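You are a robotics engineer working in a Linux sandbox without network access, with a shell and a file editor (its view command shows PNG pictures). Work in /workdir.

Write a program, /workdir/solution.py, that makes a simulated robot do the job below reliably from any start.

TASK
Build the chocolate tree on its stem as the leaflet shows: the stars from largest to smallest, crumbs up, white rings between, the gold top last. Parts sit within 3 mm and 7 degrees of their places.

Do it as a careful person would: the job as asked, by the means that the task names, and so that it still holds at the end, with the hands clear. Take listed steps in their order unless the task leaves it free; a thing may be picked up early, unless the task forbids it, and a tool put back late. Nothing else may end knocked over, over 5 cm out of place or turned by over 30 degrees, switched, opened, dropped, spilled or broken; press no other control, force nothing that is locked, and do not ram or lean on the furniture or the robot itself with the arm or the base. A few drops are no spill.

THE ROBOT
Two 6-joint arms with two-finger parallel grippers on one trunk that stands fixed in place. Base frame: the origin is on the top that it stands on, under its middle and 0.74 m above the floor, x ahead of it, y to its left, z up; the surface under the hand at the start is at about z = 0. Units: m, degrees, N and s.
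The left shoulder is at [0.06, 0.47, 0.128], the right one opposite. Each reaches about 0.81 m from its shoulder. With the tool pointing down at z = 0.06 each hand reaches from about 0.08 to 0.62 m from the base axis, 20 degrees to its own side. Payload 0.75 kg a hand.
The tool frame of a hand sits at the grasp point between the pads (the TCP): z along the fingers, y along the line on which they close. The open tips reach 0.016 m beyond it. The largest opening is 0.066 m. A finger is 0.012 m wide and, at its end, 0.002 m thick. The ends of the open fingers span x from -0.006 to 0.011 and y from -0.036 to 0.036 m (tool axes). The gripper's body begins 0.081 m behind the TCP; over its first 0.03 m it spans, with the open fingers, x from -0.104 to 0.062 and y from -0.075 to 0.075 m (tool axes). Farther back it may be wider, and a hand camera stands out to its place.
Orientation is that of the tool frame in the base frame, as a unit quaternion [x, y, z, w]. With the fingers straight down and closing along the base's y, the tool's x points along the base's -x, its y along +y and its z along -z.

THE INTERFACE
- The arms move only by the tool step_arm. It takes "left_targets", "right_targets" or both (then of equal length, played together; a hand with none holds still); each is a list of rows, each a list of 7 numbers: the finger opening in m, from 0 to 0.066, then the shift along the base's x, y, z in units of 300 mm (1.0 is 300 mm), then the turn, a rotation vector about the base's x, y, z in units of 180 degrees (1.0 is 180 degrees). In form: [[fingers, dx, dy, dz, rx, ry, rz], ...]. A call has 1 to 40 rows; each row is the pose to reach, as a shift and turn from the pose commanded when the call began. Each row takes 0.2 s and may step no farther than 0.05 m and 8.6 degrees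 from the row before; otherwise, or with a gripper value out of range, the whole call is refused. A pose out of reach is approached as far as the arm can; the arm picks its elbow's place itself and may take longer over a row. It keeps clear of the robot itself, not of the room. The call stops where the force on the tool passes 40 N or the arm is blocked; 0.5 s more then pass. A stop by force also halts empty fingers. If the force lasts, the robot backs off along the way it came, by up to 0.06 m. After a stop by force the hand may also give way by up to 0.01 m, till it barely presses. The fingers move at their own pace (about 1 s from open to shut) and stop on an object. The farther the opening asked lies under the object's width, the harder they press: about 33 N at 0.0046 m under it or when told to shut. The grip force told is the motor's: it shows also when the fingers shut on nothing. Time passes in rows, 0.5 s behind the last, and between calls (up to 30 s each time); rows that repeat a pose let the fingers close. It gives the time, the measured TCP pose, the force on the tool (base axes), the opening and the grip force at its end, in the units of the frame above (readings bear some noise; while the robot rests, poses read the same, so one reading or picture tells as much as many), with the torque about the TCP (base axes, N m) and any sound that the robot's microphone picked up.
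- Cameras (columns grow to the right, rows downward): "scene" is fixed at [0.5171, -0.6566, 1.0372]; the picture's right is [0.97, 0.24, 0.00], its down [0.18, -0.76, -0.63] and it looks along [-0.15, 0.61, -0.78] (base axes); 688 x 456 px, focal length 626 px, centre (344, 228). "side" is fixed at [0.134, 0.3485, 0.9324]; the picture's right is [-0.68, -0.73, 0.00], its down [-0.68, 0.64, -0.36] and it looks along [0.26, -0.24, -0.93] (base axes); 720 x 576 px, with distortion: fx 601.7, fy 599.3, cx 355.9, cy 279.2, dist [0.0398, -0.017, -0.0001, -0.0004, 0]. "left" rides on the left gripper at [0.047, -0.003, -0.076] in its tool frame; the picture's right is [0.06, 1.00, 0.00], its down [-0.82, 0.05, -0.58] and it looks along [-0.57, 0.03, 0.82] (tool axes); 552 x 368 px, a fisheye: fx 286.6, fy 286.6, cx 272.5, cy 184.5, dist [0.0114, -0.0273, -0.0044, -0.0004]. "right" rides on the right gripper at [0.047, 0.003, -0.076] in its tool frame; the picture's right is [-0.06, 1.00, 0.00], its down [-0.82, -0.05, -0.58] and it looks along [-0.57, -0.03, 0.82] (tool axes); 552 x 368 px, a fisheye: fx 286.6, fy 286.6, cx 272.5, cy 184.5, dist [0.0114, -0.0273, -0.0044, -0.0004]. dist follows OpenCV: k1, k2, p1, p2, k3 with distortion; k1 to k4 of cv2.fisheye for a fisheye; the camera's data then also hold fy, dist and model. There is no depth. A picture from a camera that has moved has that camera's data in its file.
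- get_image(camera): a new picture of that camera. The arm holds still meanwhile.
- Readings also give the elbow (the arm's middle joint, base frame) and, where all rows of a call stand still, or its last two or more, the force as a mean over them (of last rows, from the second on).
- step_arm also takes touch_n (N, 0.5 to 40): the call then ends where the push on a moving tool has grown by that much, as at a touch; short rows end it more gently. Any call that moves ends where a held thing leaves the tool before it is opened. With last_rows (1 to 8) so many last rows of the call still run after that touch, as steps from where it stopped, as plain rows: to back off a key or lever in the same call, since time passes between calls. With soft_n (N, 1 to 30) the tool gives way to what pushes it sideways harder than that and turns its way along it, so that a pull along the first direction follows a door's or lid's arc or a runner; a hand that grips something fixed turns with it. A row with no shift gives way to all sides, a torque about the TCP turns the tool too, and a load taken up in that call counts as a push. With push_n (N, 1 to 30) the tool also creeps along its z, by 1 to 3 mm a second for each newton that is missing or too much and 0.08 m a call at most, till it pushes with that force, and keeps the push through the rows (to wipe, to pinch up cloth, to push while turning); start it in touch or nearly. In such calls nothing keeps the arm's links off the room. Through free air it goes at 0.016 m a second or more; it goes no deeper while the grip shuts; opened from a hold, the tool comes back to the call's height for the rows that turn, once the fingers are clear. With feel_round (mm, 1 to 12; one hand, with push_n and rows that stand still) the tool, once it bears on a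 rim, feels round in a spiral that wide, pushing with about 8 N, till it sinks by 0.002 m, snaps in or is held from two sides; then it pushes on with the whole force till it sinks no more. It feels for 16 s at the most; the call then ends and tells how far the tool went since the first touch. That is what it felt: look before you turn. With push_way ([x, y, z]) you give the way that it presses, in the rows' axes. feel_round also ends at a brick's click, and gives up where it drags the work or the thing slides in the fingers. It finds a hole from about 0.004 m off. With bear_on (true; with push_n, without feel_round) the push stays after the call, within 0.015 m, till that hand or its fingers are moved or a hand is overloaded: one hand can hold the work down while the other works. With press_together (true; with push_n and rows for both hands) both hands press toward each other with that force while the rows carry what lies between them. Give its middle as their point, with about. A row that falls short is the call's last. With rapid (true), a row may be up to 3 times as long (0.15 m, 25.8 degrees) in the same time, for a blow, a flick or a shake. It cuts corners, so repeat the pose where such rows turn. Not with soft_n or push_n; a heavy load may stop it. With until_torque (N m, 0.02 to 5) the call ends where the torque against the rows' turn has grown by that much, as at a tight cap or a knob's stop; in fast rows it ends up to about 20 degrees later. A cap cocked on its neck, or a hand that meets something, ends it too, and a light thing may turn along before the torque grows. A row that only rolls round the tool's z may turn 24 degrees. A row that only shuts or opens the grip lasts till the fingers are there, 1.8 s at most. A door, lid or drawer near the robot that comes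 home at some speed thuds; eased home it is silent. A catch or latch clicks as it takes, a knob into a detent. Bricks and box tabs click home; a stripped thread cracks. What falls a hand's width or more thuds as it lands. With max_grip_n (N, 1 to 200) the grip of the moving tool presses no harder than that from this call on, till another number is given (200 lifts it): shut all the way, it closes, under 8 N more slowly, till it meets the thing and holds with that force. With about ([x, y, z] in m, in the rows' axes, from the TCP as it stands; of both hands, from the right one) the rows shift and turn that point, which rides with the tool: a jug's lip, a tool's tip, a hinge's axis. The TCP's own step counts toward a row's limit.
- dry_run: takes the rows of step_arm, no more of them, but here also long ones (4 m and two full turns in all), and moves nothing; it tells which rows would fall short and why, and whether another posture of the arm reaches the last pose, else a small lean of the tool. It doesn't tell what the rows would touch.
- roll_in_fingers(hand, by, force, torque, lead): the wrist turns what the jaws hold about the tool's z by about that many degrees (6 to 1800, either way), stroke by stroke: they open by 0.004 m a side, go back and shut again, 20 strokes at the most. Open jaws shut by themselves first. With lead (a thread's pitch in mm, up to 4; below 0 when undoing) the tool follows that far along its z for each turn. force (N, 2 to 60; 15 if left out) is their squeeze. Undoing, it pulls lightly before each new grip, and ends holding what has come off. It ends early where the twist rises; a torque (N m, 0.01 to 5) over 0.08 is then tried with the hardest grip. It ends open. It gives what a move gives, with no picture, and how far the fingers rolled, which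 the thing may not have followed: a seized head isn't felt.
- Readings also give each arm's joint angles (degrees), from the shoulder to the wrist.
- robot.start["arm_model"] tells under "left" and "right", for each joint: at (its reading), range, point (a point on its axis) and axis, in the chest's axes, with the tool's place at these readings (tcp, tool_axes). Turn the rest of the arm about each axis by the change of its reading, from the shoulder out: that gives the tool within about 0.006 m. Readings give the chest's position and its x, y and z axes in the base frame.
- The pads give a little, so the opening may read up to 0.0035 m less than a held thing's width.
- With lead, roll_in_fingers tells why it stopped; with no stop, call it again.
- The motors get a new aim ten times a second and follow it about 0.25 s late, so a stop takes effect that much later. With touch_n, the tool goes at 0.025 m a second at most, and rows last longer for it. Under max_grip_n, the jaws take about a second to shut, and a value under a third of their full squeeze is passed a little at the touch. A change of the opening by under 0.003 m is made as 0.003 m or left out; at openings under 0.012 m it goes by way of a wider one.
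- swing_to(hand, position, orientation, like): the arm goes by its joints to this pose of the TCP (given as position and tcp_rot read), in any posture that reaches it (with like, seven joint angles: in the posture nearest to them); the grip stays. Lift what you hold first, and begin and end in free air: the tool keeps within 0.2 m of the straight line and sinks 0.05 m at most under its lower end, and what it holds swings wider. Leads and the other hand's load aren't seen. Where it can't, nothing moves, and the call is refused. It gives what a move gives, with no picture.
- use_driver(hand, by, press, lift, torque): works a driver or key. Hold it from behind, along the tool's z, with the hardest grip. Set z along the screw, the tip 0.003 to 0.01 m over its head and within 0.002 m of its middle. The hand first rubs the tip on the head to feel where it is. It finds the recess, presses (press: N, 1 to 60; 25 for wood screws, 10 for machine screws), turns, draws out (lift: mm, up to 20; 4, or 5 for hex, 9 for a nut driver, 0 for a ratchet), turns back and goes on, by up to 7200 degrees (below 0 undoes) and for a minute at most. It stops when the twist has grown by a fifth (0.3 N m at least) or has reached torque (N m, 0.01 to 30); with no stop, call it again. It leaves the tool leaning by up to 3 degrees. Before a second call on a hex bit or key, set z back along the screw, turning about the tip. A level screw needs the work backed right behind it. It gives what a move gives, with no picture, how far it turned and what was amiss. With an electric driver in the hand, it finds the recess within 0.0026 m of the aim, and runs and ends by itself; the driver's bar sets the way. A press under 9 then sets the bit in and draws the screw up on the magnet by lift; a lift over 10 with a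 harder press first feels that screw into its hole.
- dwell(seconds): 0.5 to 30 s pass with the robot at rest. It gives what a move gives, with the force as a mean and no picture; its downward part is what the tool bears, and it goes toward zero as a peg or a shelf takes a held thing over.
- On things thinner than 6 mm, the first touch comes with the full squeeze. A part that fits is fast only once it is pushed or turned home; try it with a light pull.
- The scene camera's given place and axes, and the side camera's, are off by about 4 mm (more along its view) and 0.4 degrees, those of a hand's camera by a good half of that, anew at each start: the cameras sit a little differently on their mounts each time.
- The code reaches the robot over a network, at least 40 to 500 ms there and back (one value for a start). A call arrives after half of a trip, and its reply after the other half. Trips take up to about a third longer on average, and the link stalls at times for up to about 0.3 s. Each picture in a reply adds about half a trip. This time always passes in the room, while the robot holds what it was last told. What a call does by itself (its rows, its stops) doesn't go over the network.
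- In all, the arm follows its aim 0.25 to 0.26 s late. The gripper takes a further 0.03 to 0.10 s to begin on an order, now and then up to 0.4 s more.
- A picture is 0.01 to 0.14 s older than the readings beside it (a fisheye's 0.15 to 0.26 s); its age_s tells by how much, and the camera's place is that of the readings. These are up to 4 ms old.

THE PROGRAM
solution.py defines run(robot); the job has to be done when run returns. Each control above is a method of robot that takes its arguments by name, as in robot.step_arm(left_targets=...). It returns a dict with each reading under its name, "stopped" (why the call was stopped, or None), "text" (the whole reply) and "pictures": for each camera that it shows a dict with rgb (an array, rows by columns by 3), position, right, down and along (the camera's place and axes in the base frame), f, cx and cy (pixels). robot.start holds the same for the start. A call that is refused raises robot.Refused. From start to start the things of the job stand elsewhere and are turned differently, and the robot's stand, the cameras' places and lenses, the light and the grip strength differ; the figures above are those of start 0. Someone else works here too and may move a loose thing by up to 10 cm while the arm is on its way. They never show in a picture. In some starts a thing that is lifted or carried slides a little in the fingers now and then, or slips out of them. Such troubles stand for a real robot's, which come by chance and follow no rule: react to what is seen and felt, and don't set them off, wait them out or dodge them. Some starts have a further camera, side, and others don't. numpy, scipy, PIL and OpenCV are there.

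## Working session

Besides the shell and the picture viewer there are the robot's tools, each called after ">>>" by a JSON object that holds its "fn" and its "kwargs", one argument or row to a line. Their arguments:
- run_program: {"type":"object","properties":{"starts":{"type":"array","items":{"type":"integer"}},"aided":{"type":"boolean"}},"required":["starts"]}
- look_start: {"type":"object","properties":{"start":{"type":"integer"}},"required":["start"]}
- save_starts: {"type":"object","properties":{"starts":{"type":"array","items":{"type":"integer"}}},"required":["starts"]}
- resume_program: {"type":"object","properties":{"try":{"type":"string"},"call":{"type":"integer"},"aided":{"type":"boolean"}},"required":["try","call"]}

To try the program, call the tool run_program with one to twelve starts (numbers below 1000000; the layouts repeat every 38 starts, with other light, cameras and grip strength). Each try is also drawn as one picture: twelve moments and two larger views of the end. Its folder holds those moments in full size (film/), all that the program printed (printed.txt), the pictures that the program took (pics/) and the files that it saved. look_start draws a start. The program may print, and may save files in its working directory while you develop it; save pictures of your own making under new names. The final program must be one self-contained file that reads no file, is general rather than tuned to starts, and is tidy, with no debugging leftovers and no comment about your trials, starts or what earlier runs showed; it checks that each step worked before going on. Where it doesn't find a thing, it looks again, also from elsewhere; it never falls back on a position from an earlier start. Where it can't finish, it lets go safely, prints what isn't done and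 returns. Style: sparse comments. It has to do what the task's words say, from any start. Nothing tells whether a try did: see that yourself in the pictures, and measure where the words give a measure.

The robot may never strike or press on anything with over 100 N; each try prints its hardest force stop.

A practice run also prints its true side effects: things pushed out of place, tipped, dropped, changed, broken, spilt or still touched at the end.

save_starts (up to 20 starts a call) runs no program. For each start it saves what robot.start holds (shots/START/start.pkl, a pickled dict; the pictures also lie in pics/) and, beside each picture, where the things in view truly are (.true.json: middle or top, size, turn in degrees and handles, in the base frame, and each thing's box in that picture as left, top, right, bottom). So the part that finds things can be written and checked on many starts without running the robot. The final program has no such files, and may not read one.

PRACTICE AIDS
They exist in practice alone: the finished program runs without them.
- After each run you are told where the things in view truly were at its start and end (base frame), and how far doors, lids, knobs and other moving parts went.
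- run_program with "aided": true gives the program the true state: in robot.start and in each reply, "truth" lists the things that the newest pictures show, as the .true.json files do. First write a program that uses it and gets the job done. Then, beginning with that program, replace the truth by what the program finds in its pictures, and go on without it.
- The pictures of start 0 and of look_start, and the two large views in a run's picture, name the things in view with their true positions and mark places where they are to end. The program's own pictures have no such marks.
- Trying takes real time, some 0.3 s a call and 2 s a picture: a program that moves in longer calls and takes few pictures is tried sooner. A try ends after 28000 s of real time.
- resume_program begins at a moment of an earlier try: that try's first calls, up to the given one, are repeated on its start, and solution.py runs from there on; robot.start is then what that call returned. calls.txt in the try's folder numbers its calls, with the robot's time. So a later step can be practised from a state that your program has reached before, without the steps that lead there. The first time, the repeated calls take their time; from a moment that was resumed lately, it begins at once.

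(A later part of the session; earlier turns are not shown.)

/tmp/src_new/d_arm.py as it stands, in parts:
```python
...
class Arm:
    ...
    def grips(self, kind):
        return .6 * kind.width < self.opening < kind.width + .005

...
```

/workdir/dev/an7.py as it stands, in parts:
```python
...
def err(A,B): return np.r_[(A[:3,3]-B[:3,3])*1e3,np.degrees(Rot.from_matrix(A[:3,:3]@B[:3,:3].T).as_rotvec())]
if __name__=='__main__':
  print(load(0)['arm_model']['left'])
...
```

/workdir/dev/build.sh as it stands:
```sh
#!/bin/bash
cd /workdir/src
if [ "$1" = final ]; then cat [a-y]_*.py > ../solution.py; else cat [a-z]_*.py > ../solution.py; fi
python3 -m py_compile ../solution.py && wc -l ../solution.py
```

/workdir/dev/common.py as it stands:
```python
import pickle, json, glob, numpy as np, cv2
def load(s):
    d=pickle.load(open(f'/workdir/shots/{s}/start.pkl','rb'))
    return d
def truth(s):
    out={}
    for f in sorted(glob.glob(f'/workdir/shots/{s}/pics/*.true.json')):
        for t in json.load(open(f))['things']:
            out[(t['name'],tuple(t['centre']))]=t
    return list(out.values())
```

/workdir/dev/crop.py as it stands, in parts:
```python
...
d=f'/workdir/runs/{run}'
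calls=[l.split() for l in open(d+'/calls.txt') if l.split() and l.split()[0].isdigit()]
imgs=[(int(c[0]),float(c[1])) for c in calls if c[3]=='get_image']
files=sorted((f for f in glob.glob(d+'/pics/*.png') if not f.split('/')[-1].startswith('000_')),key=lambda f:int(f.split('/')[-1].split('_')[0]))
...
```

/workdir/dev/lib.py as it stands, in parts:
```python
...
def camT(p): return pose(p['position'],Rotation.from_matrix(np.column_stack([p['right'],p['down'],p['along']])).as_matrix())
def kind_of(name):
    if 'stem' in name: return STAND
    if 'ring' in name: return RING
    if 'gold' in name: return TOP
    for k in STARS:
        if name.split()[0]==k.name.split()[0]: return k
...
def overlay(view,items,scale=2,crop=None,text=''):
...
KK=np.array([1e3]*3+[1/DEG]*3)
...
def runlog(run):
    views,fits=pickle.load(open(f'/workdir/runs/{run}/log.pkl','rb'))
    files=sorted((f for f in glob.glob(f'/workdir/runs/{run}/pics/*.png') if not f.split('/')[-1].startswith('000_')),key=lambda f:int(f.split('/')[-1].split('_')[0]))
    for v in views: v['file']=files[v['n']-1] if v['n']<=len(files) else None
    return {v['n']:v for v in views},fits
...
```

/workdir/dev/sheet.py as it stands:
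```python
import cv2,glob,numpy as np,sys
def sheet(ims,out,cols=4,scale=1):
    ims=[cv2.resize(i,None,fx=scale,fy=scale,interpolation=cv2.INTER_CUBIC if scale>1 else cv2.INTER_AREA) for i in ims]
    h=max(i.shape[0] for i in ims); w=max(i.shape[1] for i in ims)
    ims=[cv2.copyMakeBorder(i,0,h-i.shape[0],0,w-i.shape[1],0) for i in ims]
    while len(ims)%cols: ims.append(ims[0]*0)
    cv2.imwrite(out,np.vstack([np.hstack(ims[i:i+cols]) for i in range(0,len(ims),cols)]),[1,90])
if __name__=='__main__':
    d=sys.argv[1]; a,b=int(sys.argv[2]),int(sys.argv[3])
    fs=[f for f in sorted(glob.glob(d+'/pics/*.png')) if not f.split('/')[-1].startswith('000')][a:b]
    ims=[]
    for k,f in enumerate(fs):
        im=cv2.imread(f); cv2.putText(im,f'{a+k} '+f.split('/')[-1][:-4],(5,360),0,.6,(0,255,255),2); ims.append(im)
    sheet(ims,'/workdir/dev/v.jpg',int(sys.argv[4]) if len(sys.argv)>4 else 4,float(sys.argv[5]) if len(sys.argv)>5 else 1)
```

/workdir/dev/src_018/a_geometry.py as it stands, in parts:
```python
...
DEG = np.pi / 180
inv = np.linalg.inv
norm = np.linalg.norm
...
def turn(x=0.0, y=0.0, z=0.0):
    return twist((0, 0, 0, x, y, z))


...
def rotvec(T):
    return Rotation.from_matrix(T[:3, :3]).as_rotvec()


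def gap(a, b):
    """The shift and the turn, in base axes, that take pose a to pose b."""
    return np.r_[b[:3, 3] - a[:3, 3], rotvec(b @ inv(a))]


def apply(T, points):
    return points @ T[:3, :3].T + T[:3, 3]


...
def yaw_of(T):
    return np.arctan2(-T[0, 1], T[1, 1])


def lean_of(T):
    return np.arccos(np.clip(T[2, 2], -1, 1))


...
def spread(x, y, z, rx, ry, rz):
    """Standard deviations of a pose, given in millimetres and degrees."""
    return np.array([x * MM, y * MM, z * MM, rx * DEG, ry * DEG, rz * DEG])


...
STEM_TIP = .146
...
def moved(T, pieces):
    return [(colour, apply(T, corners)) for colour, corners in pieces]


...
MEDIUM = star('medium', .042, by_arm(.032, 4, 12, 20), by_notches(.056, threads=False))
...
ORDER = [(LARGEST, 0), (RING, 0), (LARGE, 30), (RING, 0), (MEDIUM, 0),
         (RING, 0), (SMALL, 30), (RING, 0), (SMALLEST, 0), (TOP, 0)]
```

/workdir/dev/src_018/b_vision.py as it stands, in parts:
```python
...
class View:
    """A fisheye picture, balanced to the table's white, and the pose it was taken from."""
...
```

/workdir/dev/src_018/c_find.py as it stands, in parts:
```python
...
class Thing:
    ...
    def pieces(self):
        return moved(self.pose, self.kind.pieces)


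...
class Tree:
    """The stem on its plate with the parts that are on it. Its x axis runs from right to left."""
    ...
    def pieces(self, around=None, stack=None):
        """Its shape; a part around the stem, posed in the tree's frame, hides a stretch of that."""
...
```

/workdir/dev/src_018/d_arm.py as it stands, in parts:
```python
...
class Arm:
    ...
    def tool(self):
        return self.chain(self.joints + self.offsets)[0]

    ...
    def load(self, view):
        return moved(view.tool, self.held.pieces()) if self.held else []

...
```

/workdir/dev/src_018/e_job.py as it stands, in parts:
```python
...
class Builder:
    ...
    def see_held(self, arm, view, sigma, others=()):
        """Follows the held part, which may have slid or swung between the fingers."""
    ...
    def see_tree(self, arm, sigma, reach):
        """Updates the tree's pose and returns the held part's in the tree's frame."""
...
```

View /workdir/dev/v.jpg

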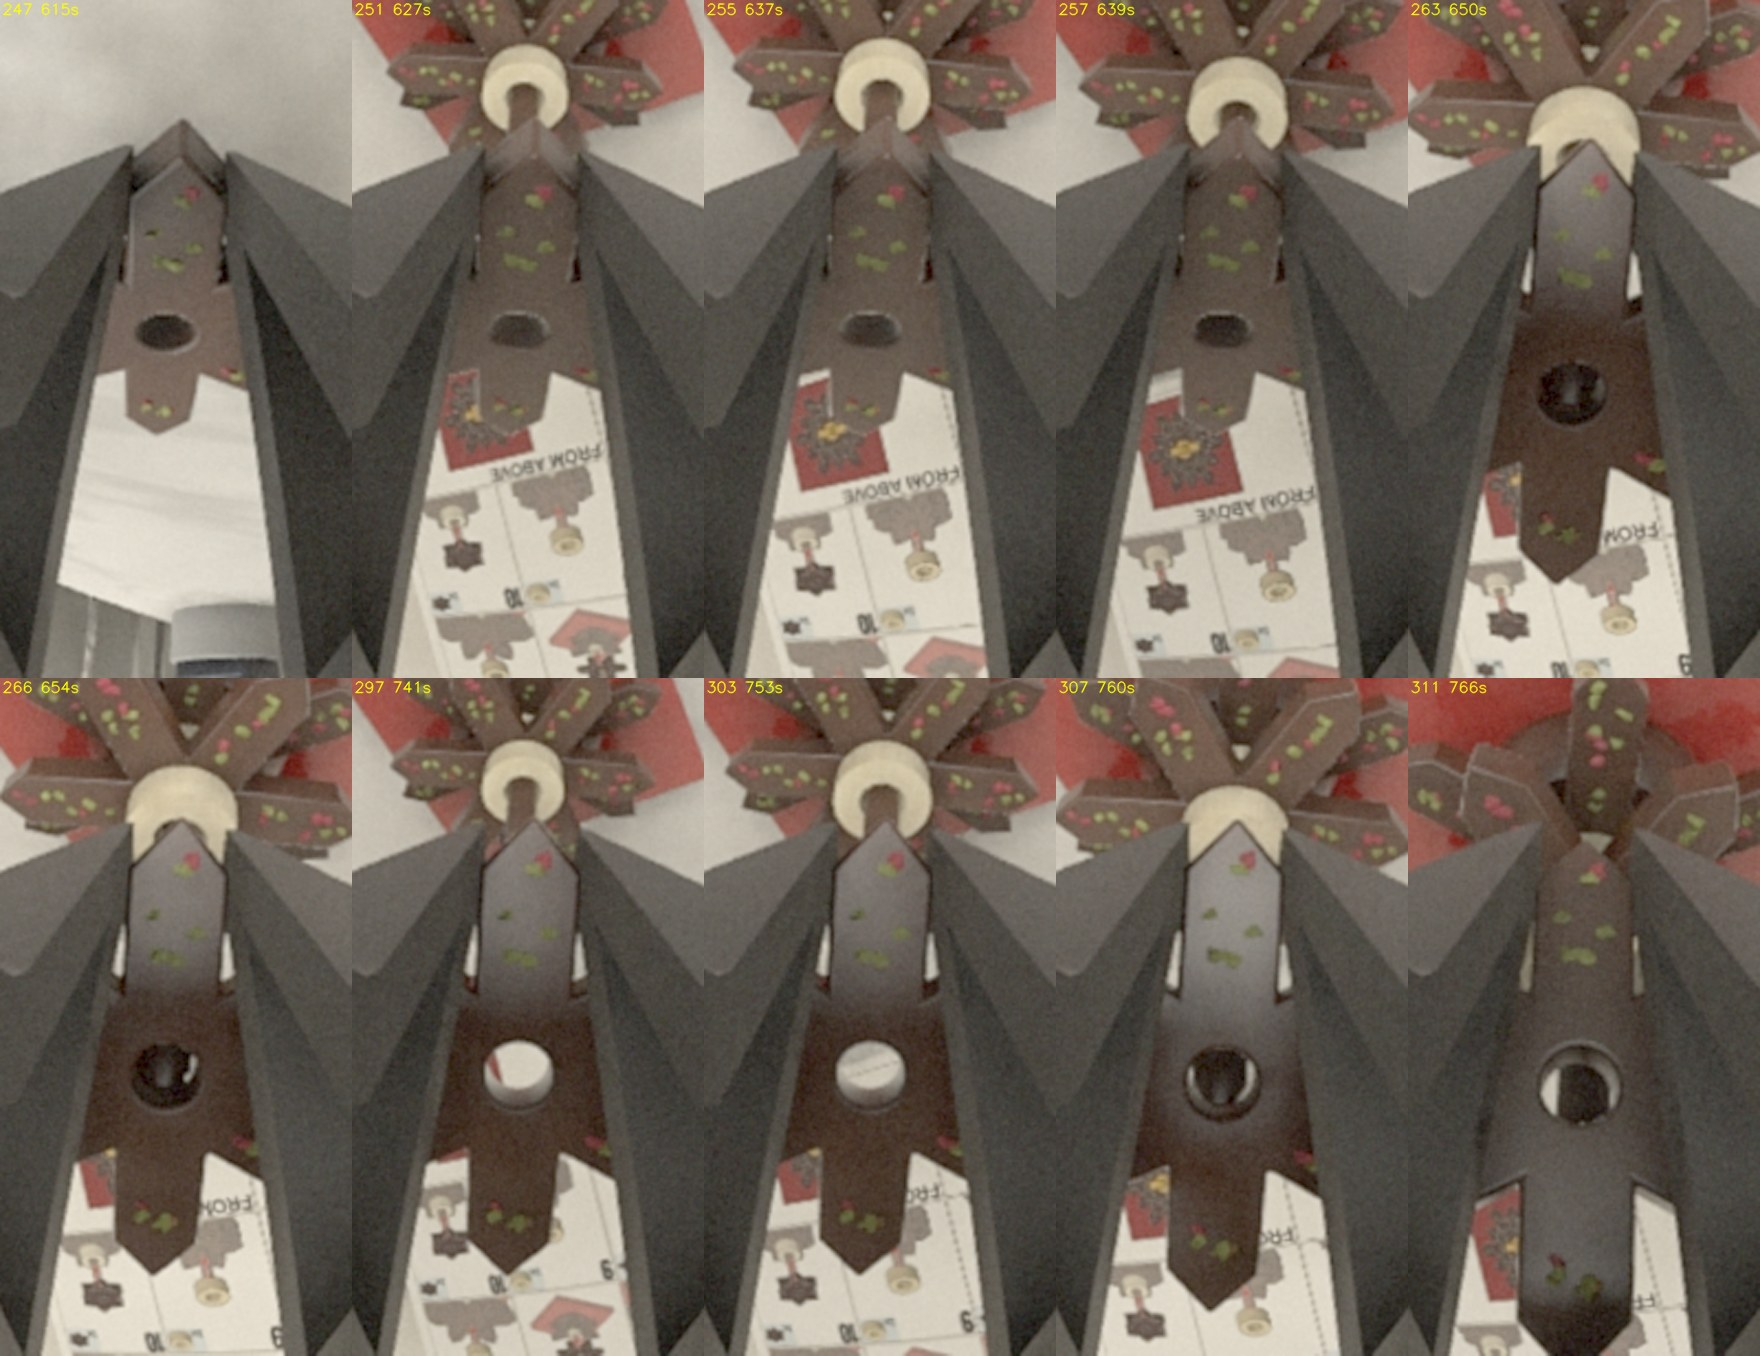

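```bash
cd /workdir; dev/build.sh; cat dev/t15.py; cat dev/t18.py
```

```text
1638 ../solution.py
import sys,re,pickle,glob,numpy as np
rows=[]
for d in sorted(sum((glob.glob(f'/workdir/runs/{p}_start*') for p in sys.argv[1:]),[])):
    try: views,_=pickle.load(open(d+'/log.pkl','rb'))
    except Exception: continue
    V={v['n']:v for v in views}; cur=None
    for line in open(d+'/log.txt'):
        if 'PLAN call' in line:
            m=re.search(r'call \d+ (.*) (left|right) (\S+) tilt (\S+) cost (\S+)',line); cur=dict(run=d[-11:],kind=m[1],arm=m[2],tilt=m[4],cost=m[5],el=[],set=0,F=0,worst=0,lean=0,steps=0); rows.append(cur)
        elif cur is None: continue
        elif 'see_tree' in line:
            n=int(re.search(r'#(\d+)',line)[1]); cur['el'].append(np.degrees(V[n]['joints'][2]))
        elif 'settle' in line and cur['el']:
            cur['set']+=1; x=np.array(re.search(r'\[(.*)\]',line)[1].split(),float); cur['worst']=max(cur['worst'],np.abs(x[:3]).max())
        elif 'part in tree' in line:
            a,b=re.findall(r'\[(.*?)\]',line); cur['F']=max(cur['F'],np.hypot(*np.array(b.split(),float)[:2]))
        elif 'sink' in line and cur['el']: cur['steps']=max(cur['steps'],int(line.split()[3]))
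rows=[r for r in rows if r['el']]
for lo,hi in ((0,15),(15,20),(20,25),(25,30),(30,35),(35,40),(40,50),(50,70),(70,180)):
    R=[r for r in rows if lo<=min(r['el'])<hi]
    if R: print(lo,hi,len(R),'settles %.1f max %d'%(np.mean([r['set'] for r in R]),max(r['set'] for r in R)),'worst %.1f max %.1f'%(np.mean([r['worst'] for r in R]),max(r['worst'] for r in R)),'F %.1f max %.1f'%(np.mean([r['F'] for r in R]),max(r['F'] for r in R)),'steps %.1f'%np.mean([r['steps'] for r in R]))
for r in rows:
    if min(r['el'])<27: print(r['run'],r['kind'],r['arm'],r['tilt'],r['cost'],np.round(r['el']),r['set'],r['worst'],round(r['F']),r['steps'])
from lib import *
import sys,collections
for p in sys.argv[1:]:
    st=collections.defaultdict(list)
    for d in sorted(glob.glob(f'/workdir/runs/{p}_start*')):
        try: views,_=pickle.load(open(d+'/log.pkl','rb'))
        except Exception: continue
        cur=[]
        for v in views+[dict(held=None)]:
            if v['held']: cur.append(v)
            elif cur:
                if len(cur)>3:
                    H=[c['held'][1] for c in cur[1:]]; g=np.array([gap(a,b)*KK for a,b in zip(H,H[1:])])
                    tot=gap(H[0],H[-1])*KK
                    st[cur[0]['held'][0]].append((d[-2:],norm(tot[:3]),norm(tot[3:])))
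                cur=[]
    for k,l in st.items():
        print(p,k,len(l),'median %.1f mm %.1f deg'%tuple(np.median([x[1:] for x in l],axis=0)),[(a,round(b,1),round(c,1)) for a,b,c in l if b>2 or c>3])
```

>>> {"fn": "run_program", "kwargs": {
  "starts": [173,168,161],
  "aided": true
}}

```text
start 173: the program ran to its end; ended at 1355 s after 554 calls; force stops 0; side effects: none; picture: runs/020_start173/film.png
truly, at the start (base frame, m): chocolate tree stem middle [0.33, 0.09, 0.073], turned -88.0 degrees; largest chocolate star middle [0.267, 0.259, 0.006], turned -88.0 degrees; white chocolate ring middle [0.381, 0.211, 0.006], turned -171.0 degrees; large chocolate star middle [0.195, -0.058, 0.006], turned -75.0 degrees; white chocolate ring middle [0.3, -0.141, 0.006], turned 166.0 degrees; medium chocolate star middle [0.214, 0.425, 0.006], turned -66.0 degrees; white chocolate ring middle [0.448, 0.29, 0.006], turned -72.0 degrees; small chocolate star middle [0.31, -0.216, 0.006], turned -83.0 degrees; white chocolate ring middle [0.366, -0.102, 0.006], turned -110.0 degrees; smallest chocolate star middle [0.418, 0.398, 0.006], turned -66.0 degrees; gold tree top middle [0.491, -0.205, 0.026], turned -17.0 degrees; tree leaflet middle [0.607, 0.087, 0.133], turned -82.0 degrees
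truly, at the end (base frame, m): chocolate tree stem middle [0.326, 0.093, 0.073], turned -88.0 degrees; largest chocolate star middle [0.326, 0.093, 0.036], turned -89.0 degrees; white chocolate ring middle [0.327, 0.093, 0.047], turned -155.0 degrees; large chocolate star middle [0.326, 0.093, 0.059], turned -59.0 degrees; white chocolate ring middle [0.326, 0.093, 0.093], turned -161.0 degrees; medium chocolate star middle [0.326, 0.093, 0.081], turned 33.0 degrees; white chocolate ring middle [0.327, 0.093, 0.07], turned 40.0 degrees; small chocolate star middle [0.326, 0.093, 0.104], turned -58.0 degrees; white chocolate ring middle [0.326, 0.093, 0.116], turned -77.0 degrees; smallest chocolate star middle [0.326, 0.093, 0.127], turned -88.0 degrees; gold tree top middle [0.326, 0.093, 0.158], turned 93.0 degrees
stack 10 t 1355.2 troubles None

start 168: the program ran to its end; ended at 1185 s after 502 calls; force stops 0; side effects: none; picture: runs/020_start168/film.png
truly, at the start (base frame, m): chocolate tree stem middle [0.285, 0.04, 0.073], turned -92.0 degrees; largest chocolate star middle [0.222, 0.187, 0.006], turned -86.0 degrees; white chocolate ring middle [0.42, 0.075, 0.006], turned -119.0 degrees; large chocolate star middle [0.204, -0.118, 0.006], turned -100.0 degrees; white chocolate ring middle [0.316, -0.082, 0.006], turned 122.0 degrees; medium chocolate star middle [0.202, 0.322, 0.006], turned -32.0 degrees; white chocolate ring middle [0.377, 0.2, 0.006], turned 100.0 degrees; small chocolate star middle [0.177, -0.281, 0.006], turned -68.0 degrees; white chocolate ring middle [0.319, -0.196, 0.006], turned -121.0 degrees; smallest chocolate star middle [0.349, 0.311, 0.006], turned 130.0 degrees; gold tree top middle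 [0.277, -0.253, 0.026], turned 111.0 degrees; tree leaflet middle [0.581, 0.002, 0.133], turned -96.0 degrees
truly, at the end (base frame, m): chocolate tree stem middle [0.289, 0.035, 0.073], turned -92.0 degrees; largest chocolate star middle [0.289, 0.035, 0.036], turned -93.0 degrees; white chocolate ring middle [0.289, 0.035, 0.07], turned -130.0 degrees; large chocolate star middle [0.288, 0.035, 0.059], turned -122.0 degrees; white chocolate ring middle [0.289, 0.036, 0.093], turned 130.0 degrees; medium chocolate star middle [0.288, 0.035, 0.081], turned -152.0 degrees; white chocolate ring middle [0.289, 0.036, 0.047], turned 102.0 degrees; small chocolate star middle [0.288, 0.035, 0.104], turned -122.0 degrees; white chocolate ring middle [0.289, 0.035, 0.116], turned -74.0 degrees; smallest chocolate star middle [0.288, 0.035, 0.127], turned 88.0 degrees; gold tree top middle [0.289, 0.035, 0.158], turned 88.0 degrees; pie dish middle [0.56, -0.48, 0.023], turned -90.0 degrees
stack 10 t 1185.2 troubles None

start 161: the program ran to its end; ended at 971 s after 482 calls; force stops 0; side effects: none; picture: runs/020_start161/film.png
truly, at the start (base frame, m): chocolate tree stem middle [0.267, -0.008, 0.073], turned -91.0 degrees; largest chocolate star middle [0.189, 0.136, 0.006], turned -92.0 degrees; white chocolate ring middle [0.374, 0.025, 0.006], turned -57.0 degrees; large chocolate star middle [0.203, -0.154, 0.006], turned -100.0 degrees; white chocolate ring middle [0.333, -0.118, 0.006], turned -100.0 degrees; medium chocolate star middle [0.214, 0.264, 0.006], turned -76.0 degrees; white chocolate ring middle [0.308, 0.12, 0.006], turned -98.0 degrees; small chocolate star middle [0.098, -0.301, 0.006], turned -23.0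 degrees; white chocolate ring middle [0.368, -0.197, 0.006], turned -110.0 degrees; smallest chocolate star middle [0.334, 0.316, 0.006], turned -30.0 degrees; gold tree top middle [0.372, -0.259, 0.026], turned 161.0 degrees; tree leaflet middle [0.532, 0.1, 0.133], turned -89.0 degrees
truly, at the end (base frame, m): chocolate tree stem middle [0.269, -0.015, 0.073], turned -92.0 degrees; largest chocolate star middle [0.269, -0.016, 0.036], turned -92.0 degrees; white chocolate ring middle [0.269, -0.016, 0.116], turned -117.0 degrees; large chocolate star middle [0.269, -0.015, 0.059], turned -122.0 degrees; white chocolate ring middle [0.269, -0.015, 0.07], turned -133.0 degrees; medium chocolate star middle [0.269, -0.015, 0.081], turned -91.0 degrees; white chocolate ring middle [0.269, -0.015, 0.093], turned -112.0 degrees; small chocolate star middle [0.269, -0.015, 0.104], turned -62.0 degrees; white chocolate ring middle [0.269, -0.015, 0.047], turned -99.0 degrees; smallest chocolate star middle [0.269, -0.015, 0.127], turned -92.0 degrees; gold tree top middle [0.269, -0.015, 0.158], turned -91.0 degrees
stack 10 t 970.9 troubles ['the largest star is no longer in its place']
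```

```bash
cd /workdir; awk '/PLAN.*medium/{f=1} f{print} /INSPECT True 5/{exit}' runs/020_start173/log.txt | cut -c1-170; cd dev; cat > rep.py <<'EOF'
from lib import *
def finalrun(run,ref):
    """Views of a run without log, with poses corrected by the nearest view of a logged run on the same start."""
    d=f'/workdir/runs/{run}'
    calls=[l.split() for l in open(d+'/calls.txt') if l.split() and l.split()[0].isdigit()]
    imgs=[int(c[0]) for c in calls if c[3]=='get_image']
    files=sorted((f for f in glob.glob(d+'/pics/*.png') if not f.split('/')[-1].startswith('000_')),key=lambda f:int(f.split('/')[-1].split('_')[0]))
    refs=[v for v in runlog(ref)[0].values() if v['n']>20]
    def get(c,opening):
        f=files[imgs.index(c)]; pic=json.load(open(f[:-3]+'json')); C=camT(pic)
        v=min((v for v in refs if v['arm'] in f),key=lambda v:norm(gap(camT(v['pic']),C)*(1,1,1,.2,.2,.2)))
        pic['rgb']=np.array(Image.open(f).convert('RGB'))
        return View(pic,C@inv(camT(v['pic']))@v['tool'],v['mount'],opening,v['joints']),v
    return get
def p6(T): return np.r_[T[:3, 3], rotvec(T @ turn(z=-yaw_of(T)))[:2], yaw_of(T)] * KK
EOF
cat > t21.py <<'EOF'
from rep import *
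get=finalrun('019_start173','020_start173')
class A: pass
b=Builder.__new__(Builder); b.tree=Tree()
view,v=get(255,.0147)
b.tree.pose=v['tree']; K={k.name:k for k,_ in ORDER}; b.tree.stack=[Thing(K[n],T) for n,T in v['stack'][:4]]
print(v['held'][0],len(v['stack']))
arm=A(); arm.held=Thing(MEDIUM,v['held'][1]); arm.grip=MEDIUM.grips[0]; arm.holds=lambda:True; arm.load=lambda view:moved(view.tool,arm.held.pieces())
_fit=View.fit
def fit(s,pieces,guess,*a):
    r=_fit(s,pieces,guess,*a); print('     fit c%d n%d s%.2f'%(pieces[0][0],r.points,r.score),gap(guess,r.pose)*KK); return r
View.fit=fit
view,_=get(247,.0147); b.see_held(arm,view,spread(2,2,1,1,1,3))
out=[]
for c,sig,reach in ((251,spread(15,15,10,1,1,4),20),(255,spread(3,3,2,.2,.2,1),8),(257,spread(3,3,2,.3,.3,1),8),(263,spread(3,3,2,.3,.3,1),8),(266,spread(3,3,2,.3,.3,1),8),(297,spread(15,15,10,1,1,4),20)):
    view,_=get(c,.0147); arm.look=lambda:view; arm.tool=view.tool
    part=b.see_tree(arm,sig,reach); print(c,'part',p6(part),'tree',p6(b.tree.pose),'tool',p6(view.tool@turn(y=np.pi)))
    pcs=moved(b.tree.pose,b.tree.pieces(Thing(MEDIUM,part)))
    out.append(overlay(view,[(pcs,arm.load(view)),(arm.load(view),pcs)],2)[:,330:760])
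cv2.imwrite('v.jpg',np.uint8(255*(np.hstack(out[:4])/255.)**.7))
EOF
python3 t21.py
```

```text
  562 PLAN call 226 medium star left 0.016 tilt 12 cost 3.0 [214.  428.7] False 
  578    settle [-0.4 -0.5 -0.3  0.1 -0.  -0.1]
  578    #64 take_hold c1 n243 s0.89 [-0.3  0.2  0.5 -0.1 -0.1  0.1]
  581    grip 0.028 0.0281 0.0 [-0.5 -0.6 -0.6 -0.1  0.1 -0. ]
  585    sink True 2 [-0.4 -0.3  0. ] F [1.4 0.2 6.1]
  586    grip 0.0 0.0146 32.2 [-0.3  0.2 -0.7 -0.   0.  -0. ]
  588 TRUTH medium chocolate star [210. 424.  40.] -65.0 1
  588    #65 see_held c1 n69 s1.00 [-0.3 -0.4 -0.1 -0.4  0.1  0.3]
  588  held off nominal [-0.   0.5  0.   0.4 -0.3  0.8]
  596 TRUTH medium chocolate star [319.  98. 203.] 32.0 2
  601    #66 see_tree c2 n363 s0.94 [-0.   1.2  0.9  0.2  0.1  0.3]
  601    #66 see_held c1 n52 s0.73 [-0.1  0.1 -0.2  0.2  0.1 -0.1]
  601   part in tree [   8.4   12.4  172.3   -2.     0.8 -120.3] F [0.7 0.2 3.2]
  610    settle [ 0.3 -0.4 -0.2  0.1  0.1 -0.2]
  610    #67 see_tree c2 n392 s0.93 [-0.4  0.2  0.2 -0.   0.1 -0.1]
  610    #67 see_held c1 n51 s0.67 [ 0.1 -0.1  0.1  0.  -0.  -0.2]
  610   part in tree [  -1.6   -1.5  153.2    1.6   -1.  -120. ] F [ 1.2 -1.8  4.6]
  615    settle [-0.9 -0.   0.7 -0.2 -0.1  0.2]
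  615    #68 see_tree c2 n397 s0.94 [ 0.1  0.1 -0.2 -0.  -0.  -0. ]
  615    #68 see_held c1 n48 s0.90 [ 0. -0. -0. -0. -0.  0.]
  615   part in tree [  -0.1    0.9  155.    -0.1    0.2 -119.7] F [ 1.2 -1.5  4.9]
  617    sink True 1 [-0.1 -0.6  1.8] F [ 0.3 -1.2  4.5]
  617    #69 see_tree c2 n398 s0.89 [-0.2  0.1  0.3  0.1 -0.  -0. ]
  617    #69 see_held c1 n54 s0.81 [-0.1  0.   0.  -0.1 -0.  -0.1]
  617   part in tree [  -0.4    0.   142.6    0.     0.3 -119.9] F [ 0.3 -1.2  4.5]
  622 TRUTH chocolate tree stem [328.  92.  73.] -88.0 0
  622 TRUTH white chocolate ring [328.  92.  47.] -155.0 0
  622 TRUTH white chocolate ring [328.  92.  70.] 40.0 0
  624 TRUTH largest chocolate star [327.  92.  36.] -89.0 0
  624    sink True 3 [1.3 0.6 2.9] F [ 5.4 -4.2  5.8]
  624    #70 see_tree c2 n370 s0.94 [-1.9  1.6  0.4 -0.2  0.1 -0.1]
  624    #70 see_held c1 n62 s0.66 [-0.5  0.2  0.2 -0.2 -0.4 -0.2]
  624   part in tree [  -0.3   -0.4  113.1   -2.2    1.8 -119.8] F [ 5.4 -4.2  5.8]
  627 TRUTH large chocolate star [326.  93.  59.] -59.0 0
  630    sink True 3 [-0.5  0.6 -1.7] F [ 1.8 -1.4  5.3]
  630    #71 see_tree c2 n426 s0.88 [-0.9  1.1  0.2 -0.1 -0.2  0.2]
  630    #71 see_held c1 n38 s1.00 [ 0.2 -0.1  0.  -0.   0.  -0. ]
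  630   part in tree [  -0.9   -0.8   75.3   -1.6    1.1 -119.5] F [ 1.8 -1.4  5.3]
  633 TRUTH medium chocolate star [326.  93.  82.] 33.0 0
  633    grip 0.03 0.0295 0.1 [-4.1 -1.9 -1.5  0.1  0.2 -0.5]
  642    #72 see_stack c2 n273 s0.97 [-0.2 -1.7 -1.5  0.1  0.1 -0.4]
  642    #72 measure c1 n68 s0.91 [-0.3  0.1  0.5 -0.2  0.   0.6]
  642    #72 measure c1 n71 s0.97 [ 0.   0.4  0.  -0.3 -0.2  0. ]
  642    #72 measure c1 n42 s0.86 [-0.1  0.2  0.6 -0.1 -0.   0.3]
  642  STACK True [-1.5, -0.6, 0.6]
  642  INSPECT True 5 [ 0.   0.  75.6  0.   0.   0.6] tree [327.4  94.6  -1.5   0.1   0.2  92.2]
medium star 4
     fit c1 n70 s1.00 [ 1.32  2.3   0.03 -0.59  0.55 -1.06]
     fit c2 n369 s0.93 [-0.04  0.19 -0.37 -0.18 -0.36  0.22]
     fit c1 n52 s0.77 [-0.01  0.1  -0.18  0.23  0.17 -0.  ]
251 part [   7.75   12.3   174.43   -1.03    0.22 -120.28] tree [330.38  93.63  -0.95   0.02  -0.15  92.77] tool [287.31 116.09 195.42  -5.85 -10.94 -27.09]
     fit c2 n398 s0.91 [ 0.05 -0.18  0.25 -0.03  0.02 -0.1 ]
     fit c1 n51 s0.71 [ 0.24 -0.07  0.05 -0.03  0.02 -0.  ]
     fit c1 n48 s0.94 [ 3.21 -1.53 -2.13 -0.02  0.06  0.19]
     fit c1 n48 s0.88 [ 4.4  -2.09  0.42 -0.29 -0.48  0.23]
     fit c1 n51 s0.86 [-1.18  0.81 -3.48 -0.36 -0.59  0.21]
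     fit c1 n52 s0.77 [ 5.21 -2.52  0.97  0.26  0.66 -0.11]
     fit c1 n46 s0.93 [  3.27  -1.53  -1.9   -5.42 -10.28   0.26]
     fit c1 n53 s0.66 [ 1.29 -0.47 -1.71  4.82  9.52 -0.19]
     fit c1 n33 s0.24 [ 3.77 -1.87  0.17  1.22  2.35  0.05]
255 part [   0.11   -0.54  156.38    0.01    0.47 -120.13] tree [330.42  93.45  -0.7   -0.01  -0.14  92.67] tool [297.81 110.61 180.25  -6.18  -9.94 -27.22]
     fit c2 n394 s0.91 [-0.36 -0.15  0.07  0.08  0.02  0.02]
     fit c1 n53 s0.81 [-0.19  0.08 -0.03  0.02 -0.03 -0.08]
257 part [  -0.98   -0.    143.37    0.1     0.42 -120.29] tree [330.07  93.29  -0.63   0.06  -0.12  92.69] tool [297.32 109.09 167.42  -6.09  -9.8  -27.28]
     fit c2 n361 s0.94 [-6.    5.84  0.39 -0.04  0.06  0.55]
     fit c1 n68 s0.10 [ 0.48 -0.84  0.16  0.04  0.08  0.03]
     fit c1 n68 s0.15 [ 1.38 -1.4  -0.82  0.6   1.17  0.2 ]
     fit c1 n67 s0.13 [ 3.07 -2.2   0.34 -0.1  -0.19  0.16]
     fit c1 n62 s0.18 [-1.86  1.25 -1.7   0.59  1.19  0.12]
     fit c1 n67 s0.07 [ 3.05 -0.72  2.37  0.66  1.29 -0.06]
     fit c1 n55 s0.16 [ 0.67 -1.13 -0.39 -1.8  -3.57 -0.03]
     fit c1 n89 s0.27 [ -0.04  -0.49   2.    -7.4  -13.74   0.54]
     fit c1 n45 s0.27 [ 0.71 -0.72 -2.3  -1.84 -3.42  0.38]
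263 part [  -1.82   -4.19  115.97   -1.25    1.35 -120.4 ] tree [324.07  99.14  -0.24   0.03  -0.06  93.24] tool [295.06 114.57 139.39  -6.91 -11.18 -26.86]
     fit c2 n363 s0.94 [ 0.31  1.24 -0.23  0.16 -0.38  0.39]
     fit c1 n69 s0.13 [ 0.62 -0.51  0.21  0.05 -0.01 -0.37]
     fit c1 n70 s0.24 [ 2.01 -1.77 -0.95 -0.58 -1.46 -0.71]
     fit c1 n71 s0.20 [ 3.22 -2.32  1.05 -1.24 -2.87 -0.74]
     fit c1 n69 s0.25 [-2.55  0.49 -2.36 -0.93 -2.2  -0.74]
     fit c1 n67 s0.22 [ 5.78 -3.69  1.66 -0.09 -0.51 -0.65]
     fit c1 n49 s0.22 [ 0.46 -0.45  0.19 -0.55 -1.09 -0.04]
     fit c1 n88 s0.24 [ -0.69   0.16   3.39  -5.91 -11.65   0.15]
     fit c1 n42 s0.40 [ 0.43 -0.28 -1.27 -2.19 -4.05  0.46]
266 part [  -2.66   -3.67  114.99   -1.45    2.36 -120.51] tree [324.38 100.38  -0.47   0.18  -0.44  93.63] tool [293.81 114.84 137.57  -7.69 -11.85 -26.6 ]
     fit c2 n363 s0.94 [-9.68  5.88 -0.84  0.25  0.76  0.39]
     fit c1 n52 s0.27 [ 0.46  0.1   0.19 -0.11 -0.12  1.08]
     fit c1 n51 s0.43 [ 3.12 -0.17 -0.15  2.01  4.35  1.1 ]
     fit c1 n52 s0.37 [ 2.55 -0.    0.44  0.62  1.54  1.11]
     fit c1 n50 s0.46 [-1.52  2.04 -1.69  1.61  3.59  1.17]
     fit c1 n68 s0.28 [ 2.49 -0.07 -2.39 -0.24 -0.24  0.99]
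     fit c1 n39 s0.10 [ 0.59 -0.22  0.21  1.72  3.4   0.1 ]
     fit c1 n70 s0.23 [ -0.37  -0.13   2.18  -6.64 -13.22  -0.05]
     fit c1 n31 s0.16 [ 3.19 -1.49 -0.91  1.09  2.34  0.07]
297 part [  11.05   16.37  177.85   -0.45    0.09 -120.48] tree [314.7  106.26  -1.31   0.44   0.32  94.02] tool [265.74 130.75 201.56  -5.16 -10.   -26.14]
```

View /workdir/dev/v.jpg

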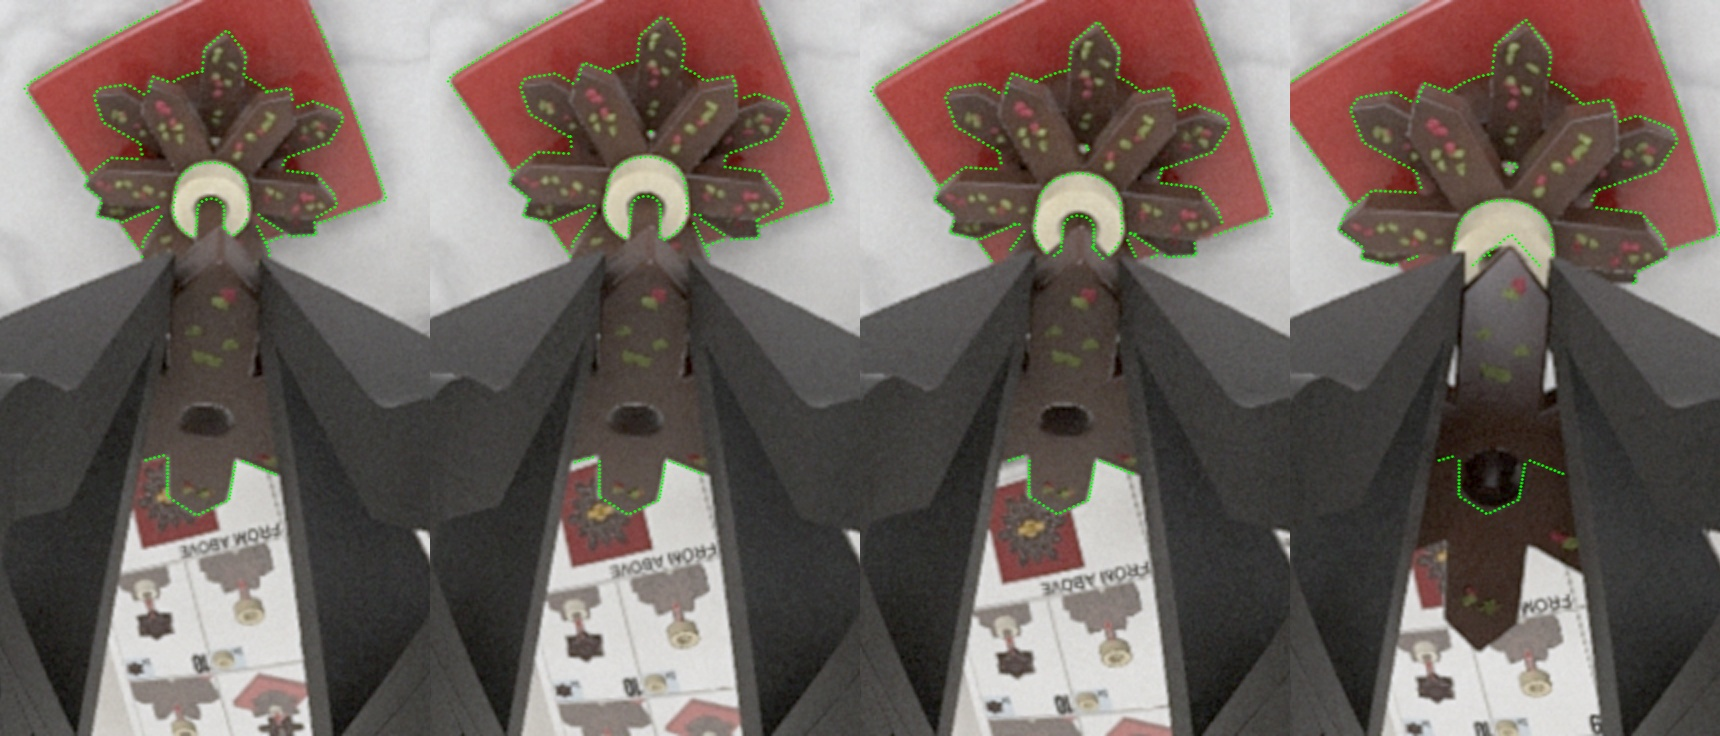

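```bash
cd /workdir/dev; cat > t22.py <<'EOF'
from lib import *
import sys,collections
def truth_mid(v,name,near):
    c=[t for t in v['truth'] or [] if 'centre' in t and kind_of(t['name']) and kind_of(t['name']).name==name]
    c=[t for t in c if norm(np.array(t['centre'])-near)<.03]
    return min(c,key=lambda t:norm(np.array(t['centre'])-near)) if c else None
K={k.name:k for k,_ in ORDER}
def sequences(run):
    views,_=runlog(run); cur=[]; L=list(views.values())
    for v,nx in zip(L,L[1:]):
        v['next']=nx
        if v['held'] and (not cur or cur[-1]['held'][0]==v['held'][0]): cur.append(v)
        else:
            if len(cur)>3: yield cur
            cur=[]
def error(v,H,tree):
    """estimated minus true offset of the part from the stem, in the hand's heading axes"""
    k=K[v['held'][0]]; mid=apply(v['tool']@H,np.array([0,0,k.height/2])); st=apply(tree,np.array([0,0,.073]))
    a,b=truth_mid(v,k.name,mid),truth_mid(v,'stem',st)
    if not a or not b: return None
    tip=apply(tree,np.array([0,0,STEM_TIP]))
    e=(mid-tip)-(np.array(a['centre'])-b['centre']-(0,0,.073))
    return np.r_[apply(turn(z=-yaw_of(v['tool'])),e)*1e3,lean_of(v['tool']@H)/DEG,a['tilt']]
if __name__=='__main__':
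  st=collections.defaultdict(list)
  for d in sorted(sum((glob.glob(f'/workdir/runs/{p}_start*') for p in sys.argv[1:]),[])):
    run=d.split('/')[-1]
    for seq in sequences(run):
        pre=[v for v in seq[:-1] if (P:=inv(v['next']['tree'])@v['tool']@v['next']['held'][1])[2,3]>STEM_TIP+.002 and norm(P[:2,3])<.003]
        if not pre: continue
        v=pre[-1]; e=error(v,v['next']['held'][1],v['next']['tree'])
        if e is None: continue
        H=[c['held'][1] for c in seq[1:seq.index(v)+2]]; jump=max((norm(gap(a,b)[:3])*1e3 for a,b in zip(H,H[1:])),default=0)
        st[v['held'][0]].append((run,v['n'],jump,*e))
  for k,l in st.items():
    E=np.array([x[3:6] for x in l]); print(k,len(l),'mean',E.mean(0),'sd',E.std(0))
    for x in l:
        if np.hypot(x[3],x[4])>2.3 or x[2]>1.5: print('    ',x[0],x[1],'jump %.1f'%x[2],np.array(x[3:]))
EOF
python3 t22.py 014 015 016 017 020
```

```text
largest star 49 mean [-0.24 -0.07  1.45] sd [0.64 0.48 0.42]
     014_start27 24 jump 4.3 [ 0.63 -0.12  0.64  0.23  1.  ]
     016_start46 24 jump 3.1 [ 0.94 -0.89  1.24  0.58  1.  ]
     016_start55 26 jump 3.6 [-0.1   0.98  1.81  0.47  1.  ]
     017_start16 33 jump 2.2 [ 0.05 -0.35  1.4   0.75  2.  ]
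     017_start18 24 jump 4.6 [-0.53 -0.98  0.89  0.42  1.  ]
white ring 189 mean [-1.09 -0.01  1.84] sd [0.85 0.54 0.39]
     014_start20 34 jump 0.3 [-3.21 -0.32  2.25  0.71  1.  ]
     014_start20 63 jump 0.2 [-3.1  -0.69  2.27  0.89  1.  ]
     014_start20 83 jump 0.4 [-3.18 -0.58  1.33  1.03  2.  ]
     014_start27 34 jump 3.3 [-1.37  0.38  2.59  0.19  1.  ]
     014_start27 76 jump 2.8 [-0.97  0.13  1.25  0.3   3.  ]
     014_start28 43 jump 0.3 [-3.18 -0.89  1.5   0.62  1.  ]
     014_start31 58 jump 0.2 [-2.44  0.29  1.53  0.48  1.  ]
     014_start31 104 jump 0.1 [-2.57  0.18  1.7   0.11  1.  ]
     014_start33 98 jump 0.1 [-2.34 -0.5   1.94  0.46  1.  ]
     015_start20 35 jump 0.3 [-2.55 -0.49  1.81  0.7   1.  ]
     015_start31 92 jump 0.2 [-2.4  -0.57  2.37  0.39  1.  ]
     015_start36 115 jump 0.1 [-2.3  -0.11  1.66  0.15  1.  ]
     016_start43 88 jump 0.4 [-2.41 -0.99  0.87  0.55  2.  ]
     016_start46 81 jump 0.1 [-2.37 -0.29  1.88  0.33  1.  ]
     016_start55 76 jump 0.1 [-2.86 -0.26  1.93  0.55  2.  ]
     016_start55 95 jump 0.2 [-2.45  1.36  1.54  0.35  1.  ]
     016_start69 64 jump 0.3 [-2.65  0.14  2.56  0.32  1.  ]
     016_start74 54 jump 0.2 [-3.22  0.09  1.9   0.55  2.  ]
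     016_start74 114 jump 0.1 [-2.45 -0.16  3.26  0.43  1.  ]
     017_start16 95 jump 0.1 [-2.84  1.35  1.79  0.86  2.  ]
     017_start21 59 jump 0.3 [-2.82  0.33  2.22  0.84  1.  ]
     017_start3 124 jump 0.2 [-2.46  0.63  2.12  1.    2.  ]
     017_start9 102 jump 0.3 [-2.55 -0.89  1.9   0.15  0.  ]
     020_start161 85 jump 0.2 [-2.99  0.48  1.81  1.17  2.  ]
     020_start161 106 jump 3.4 [-1.34 -0.14  1.65  0.31  3.  ]
large star 48 mean [-0.21  0.12  1.18] sd [0.99 0.5  0.61]
     014_start28 54 jump 0.2 [-2.58 -0.    1.34  0.66  1.  ]
     015_start29 57 jump 4.9 [ 3.16 -0.02 -1.66  0.52  1.  ]
     016_start67 44 jump 3.3 [0.86 0.01 0.38 0.21 1.  ]
medium star 48 mean [-0.92 -0.04  1.26] sd [1.05 0.52 0.57]
     014_start27 65 jump 2.6 [-0.31  0.4   0.67  0.41  1.  ]
     014_start28 75 jump 2.9 [-1.2   1.18  1.6   0.57  1.  ]
     015_start13 70 jump 3.0 [0.45 0.01 0.9  0.11 1.  ]
     016_start45 68 jump 2.6 [-0.01  0.28  1.54  0.61  1.  ]
     020_start173 68 jump 4.0 [ 4.22  0.93 -1.56  0.11  1.  ]
small star 48 mean [-0.03  0.04  0.24] sd [0.74 0.68 0.43]
     015_start12 91 jump 2.8 [-2.13 -3.02  1.11  1.88  2.  ]
     015_start13 90 jump 1.9 [0.84 0.28 0.46 0.27 1.  ]
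     015_start36 89 jump 4.4 [-1.09  0.08  0.67  4.28  4.  ]
     016_start46 94 jump 1.7 [ 0.47 -0.36  0.46  0.72  2.  ]
     016_start55 86 jump 4.2 [-0.67 -0.81  0.52  0.48  2.  ]
     016_start67 87 jump 1.7 [0.1  0.32 0.47 0.1  1.  ]
     017_start9 123 jump 1.7 [ 0.21 -0.13 -0.08  1.25  4.  ]
smallest star 46 mean [0.04 0.11 0.12] sd [0.55 0.53 0.43]
     016_start67 110 jump 1.8 [0.67 0.18 0.12 0.14 2.  ]
     017_start3 132 jump 1.9 [1.07 0.07 0.38 0.66 1.  ]
```

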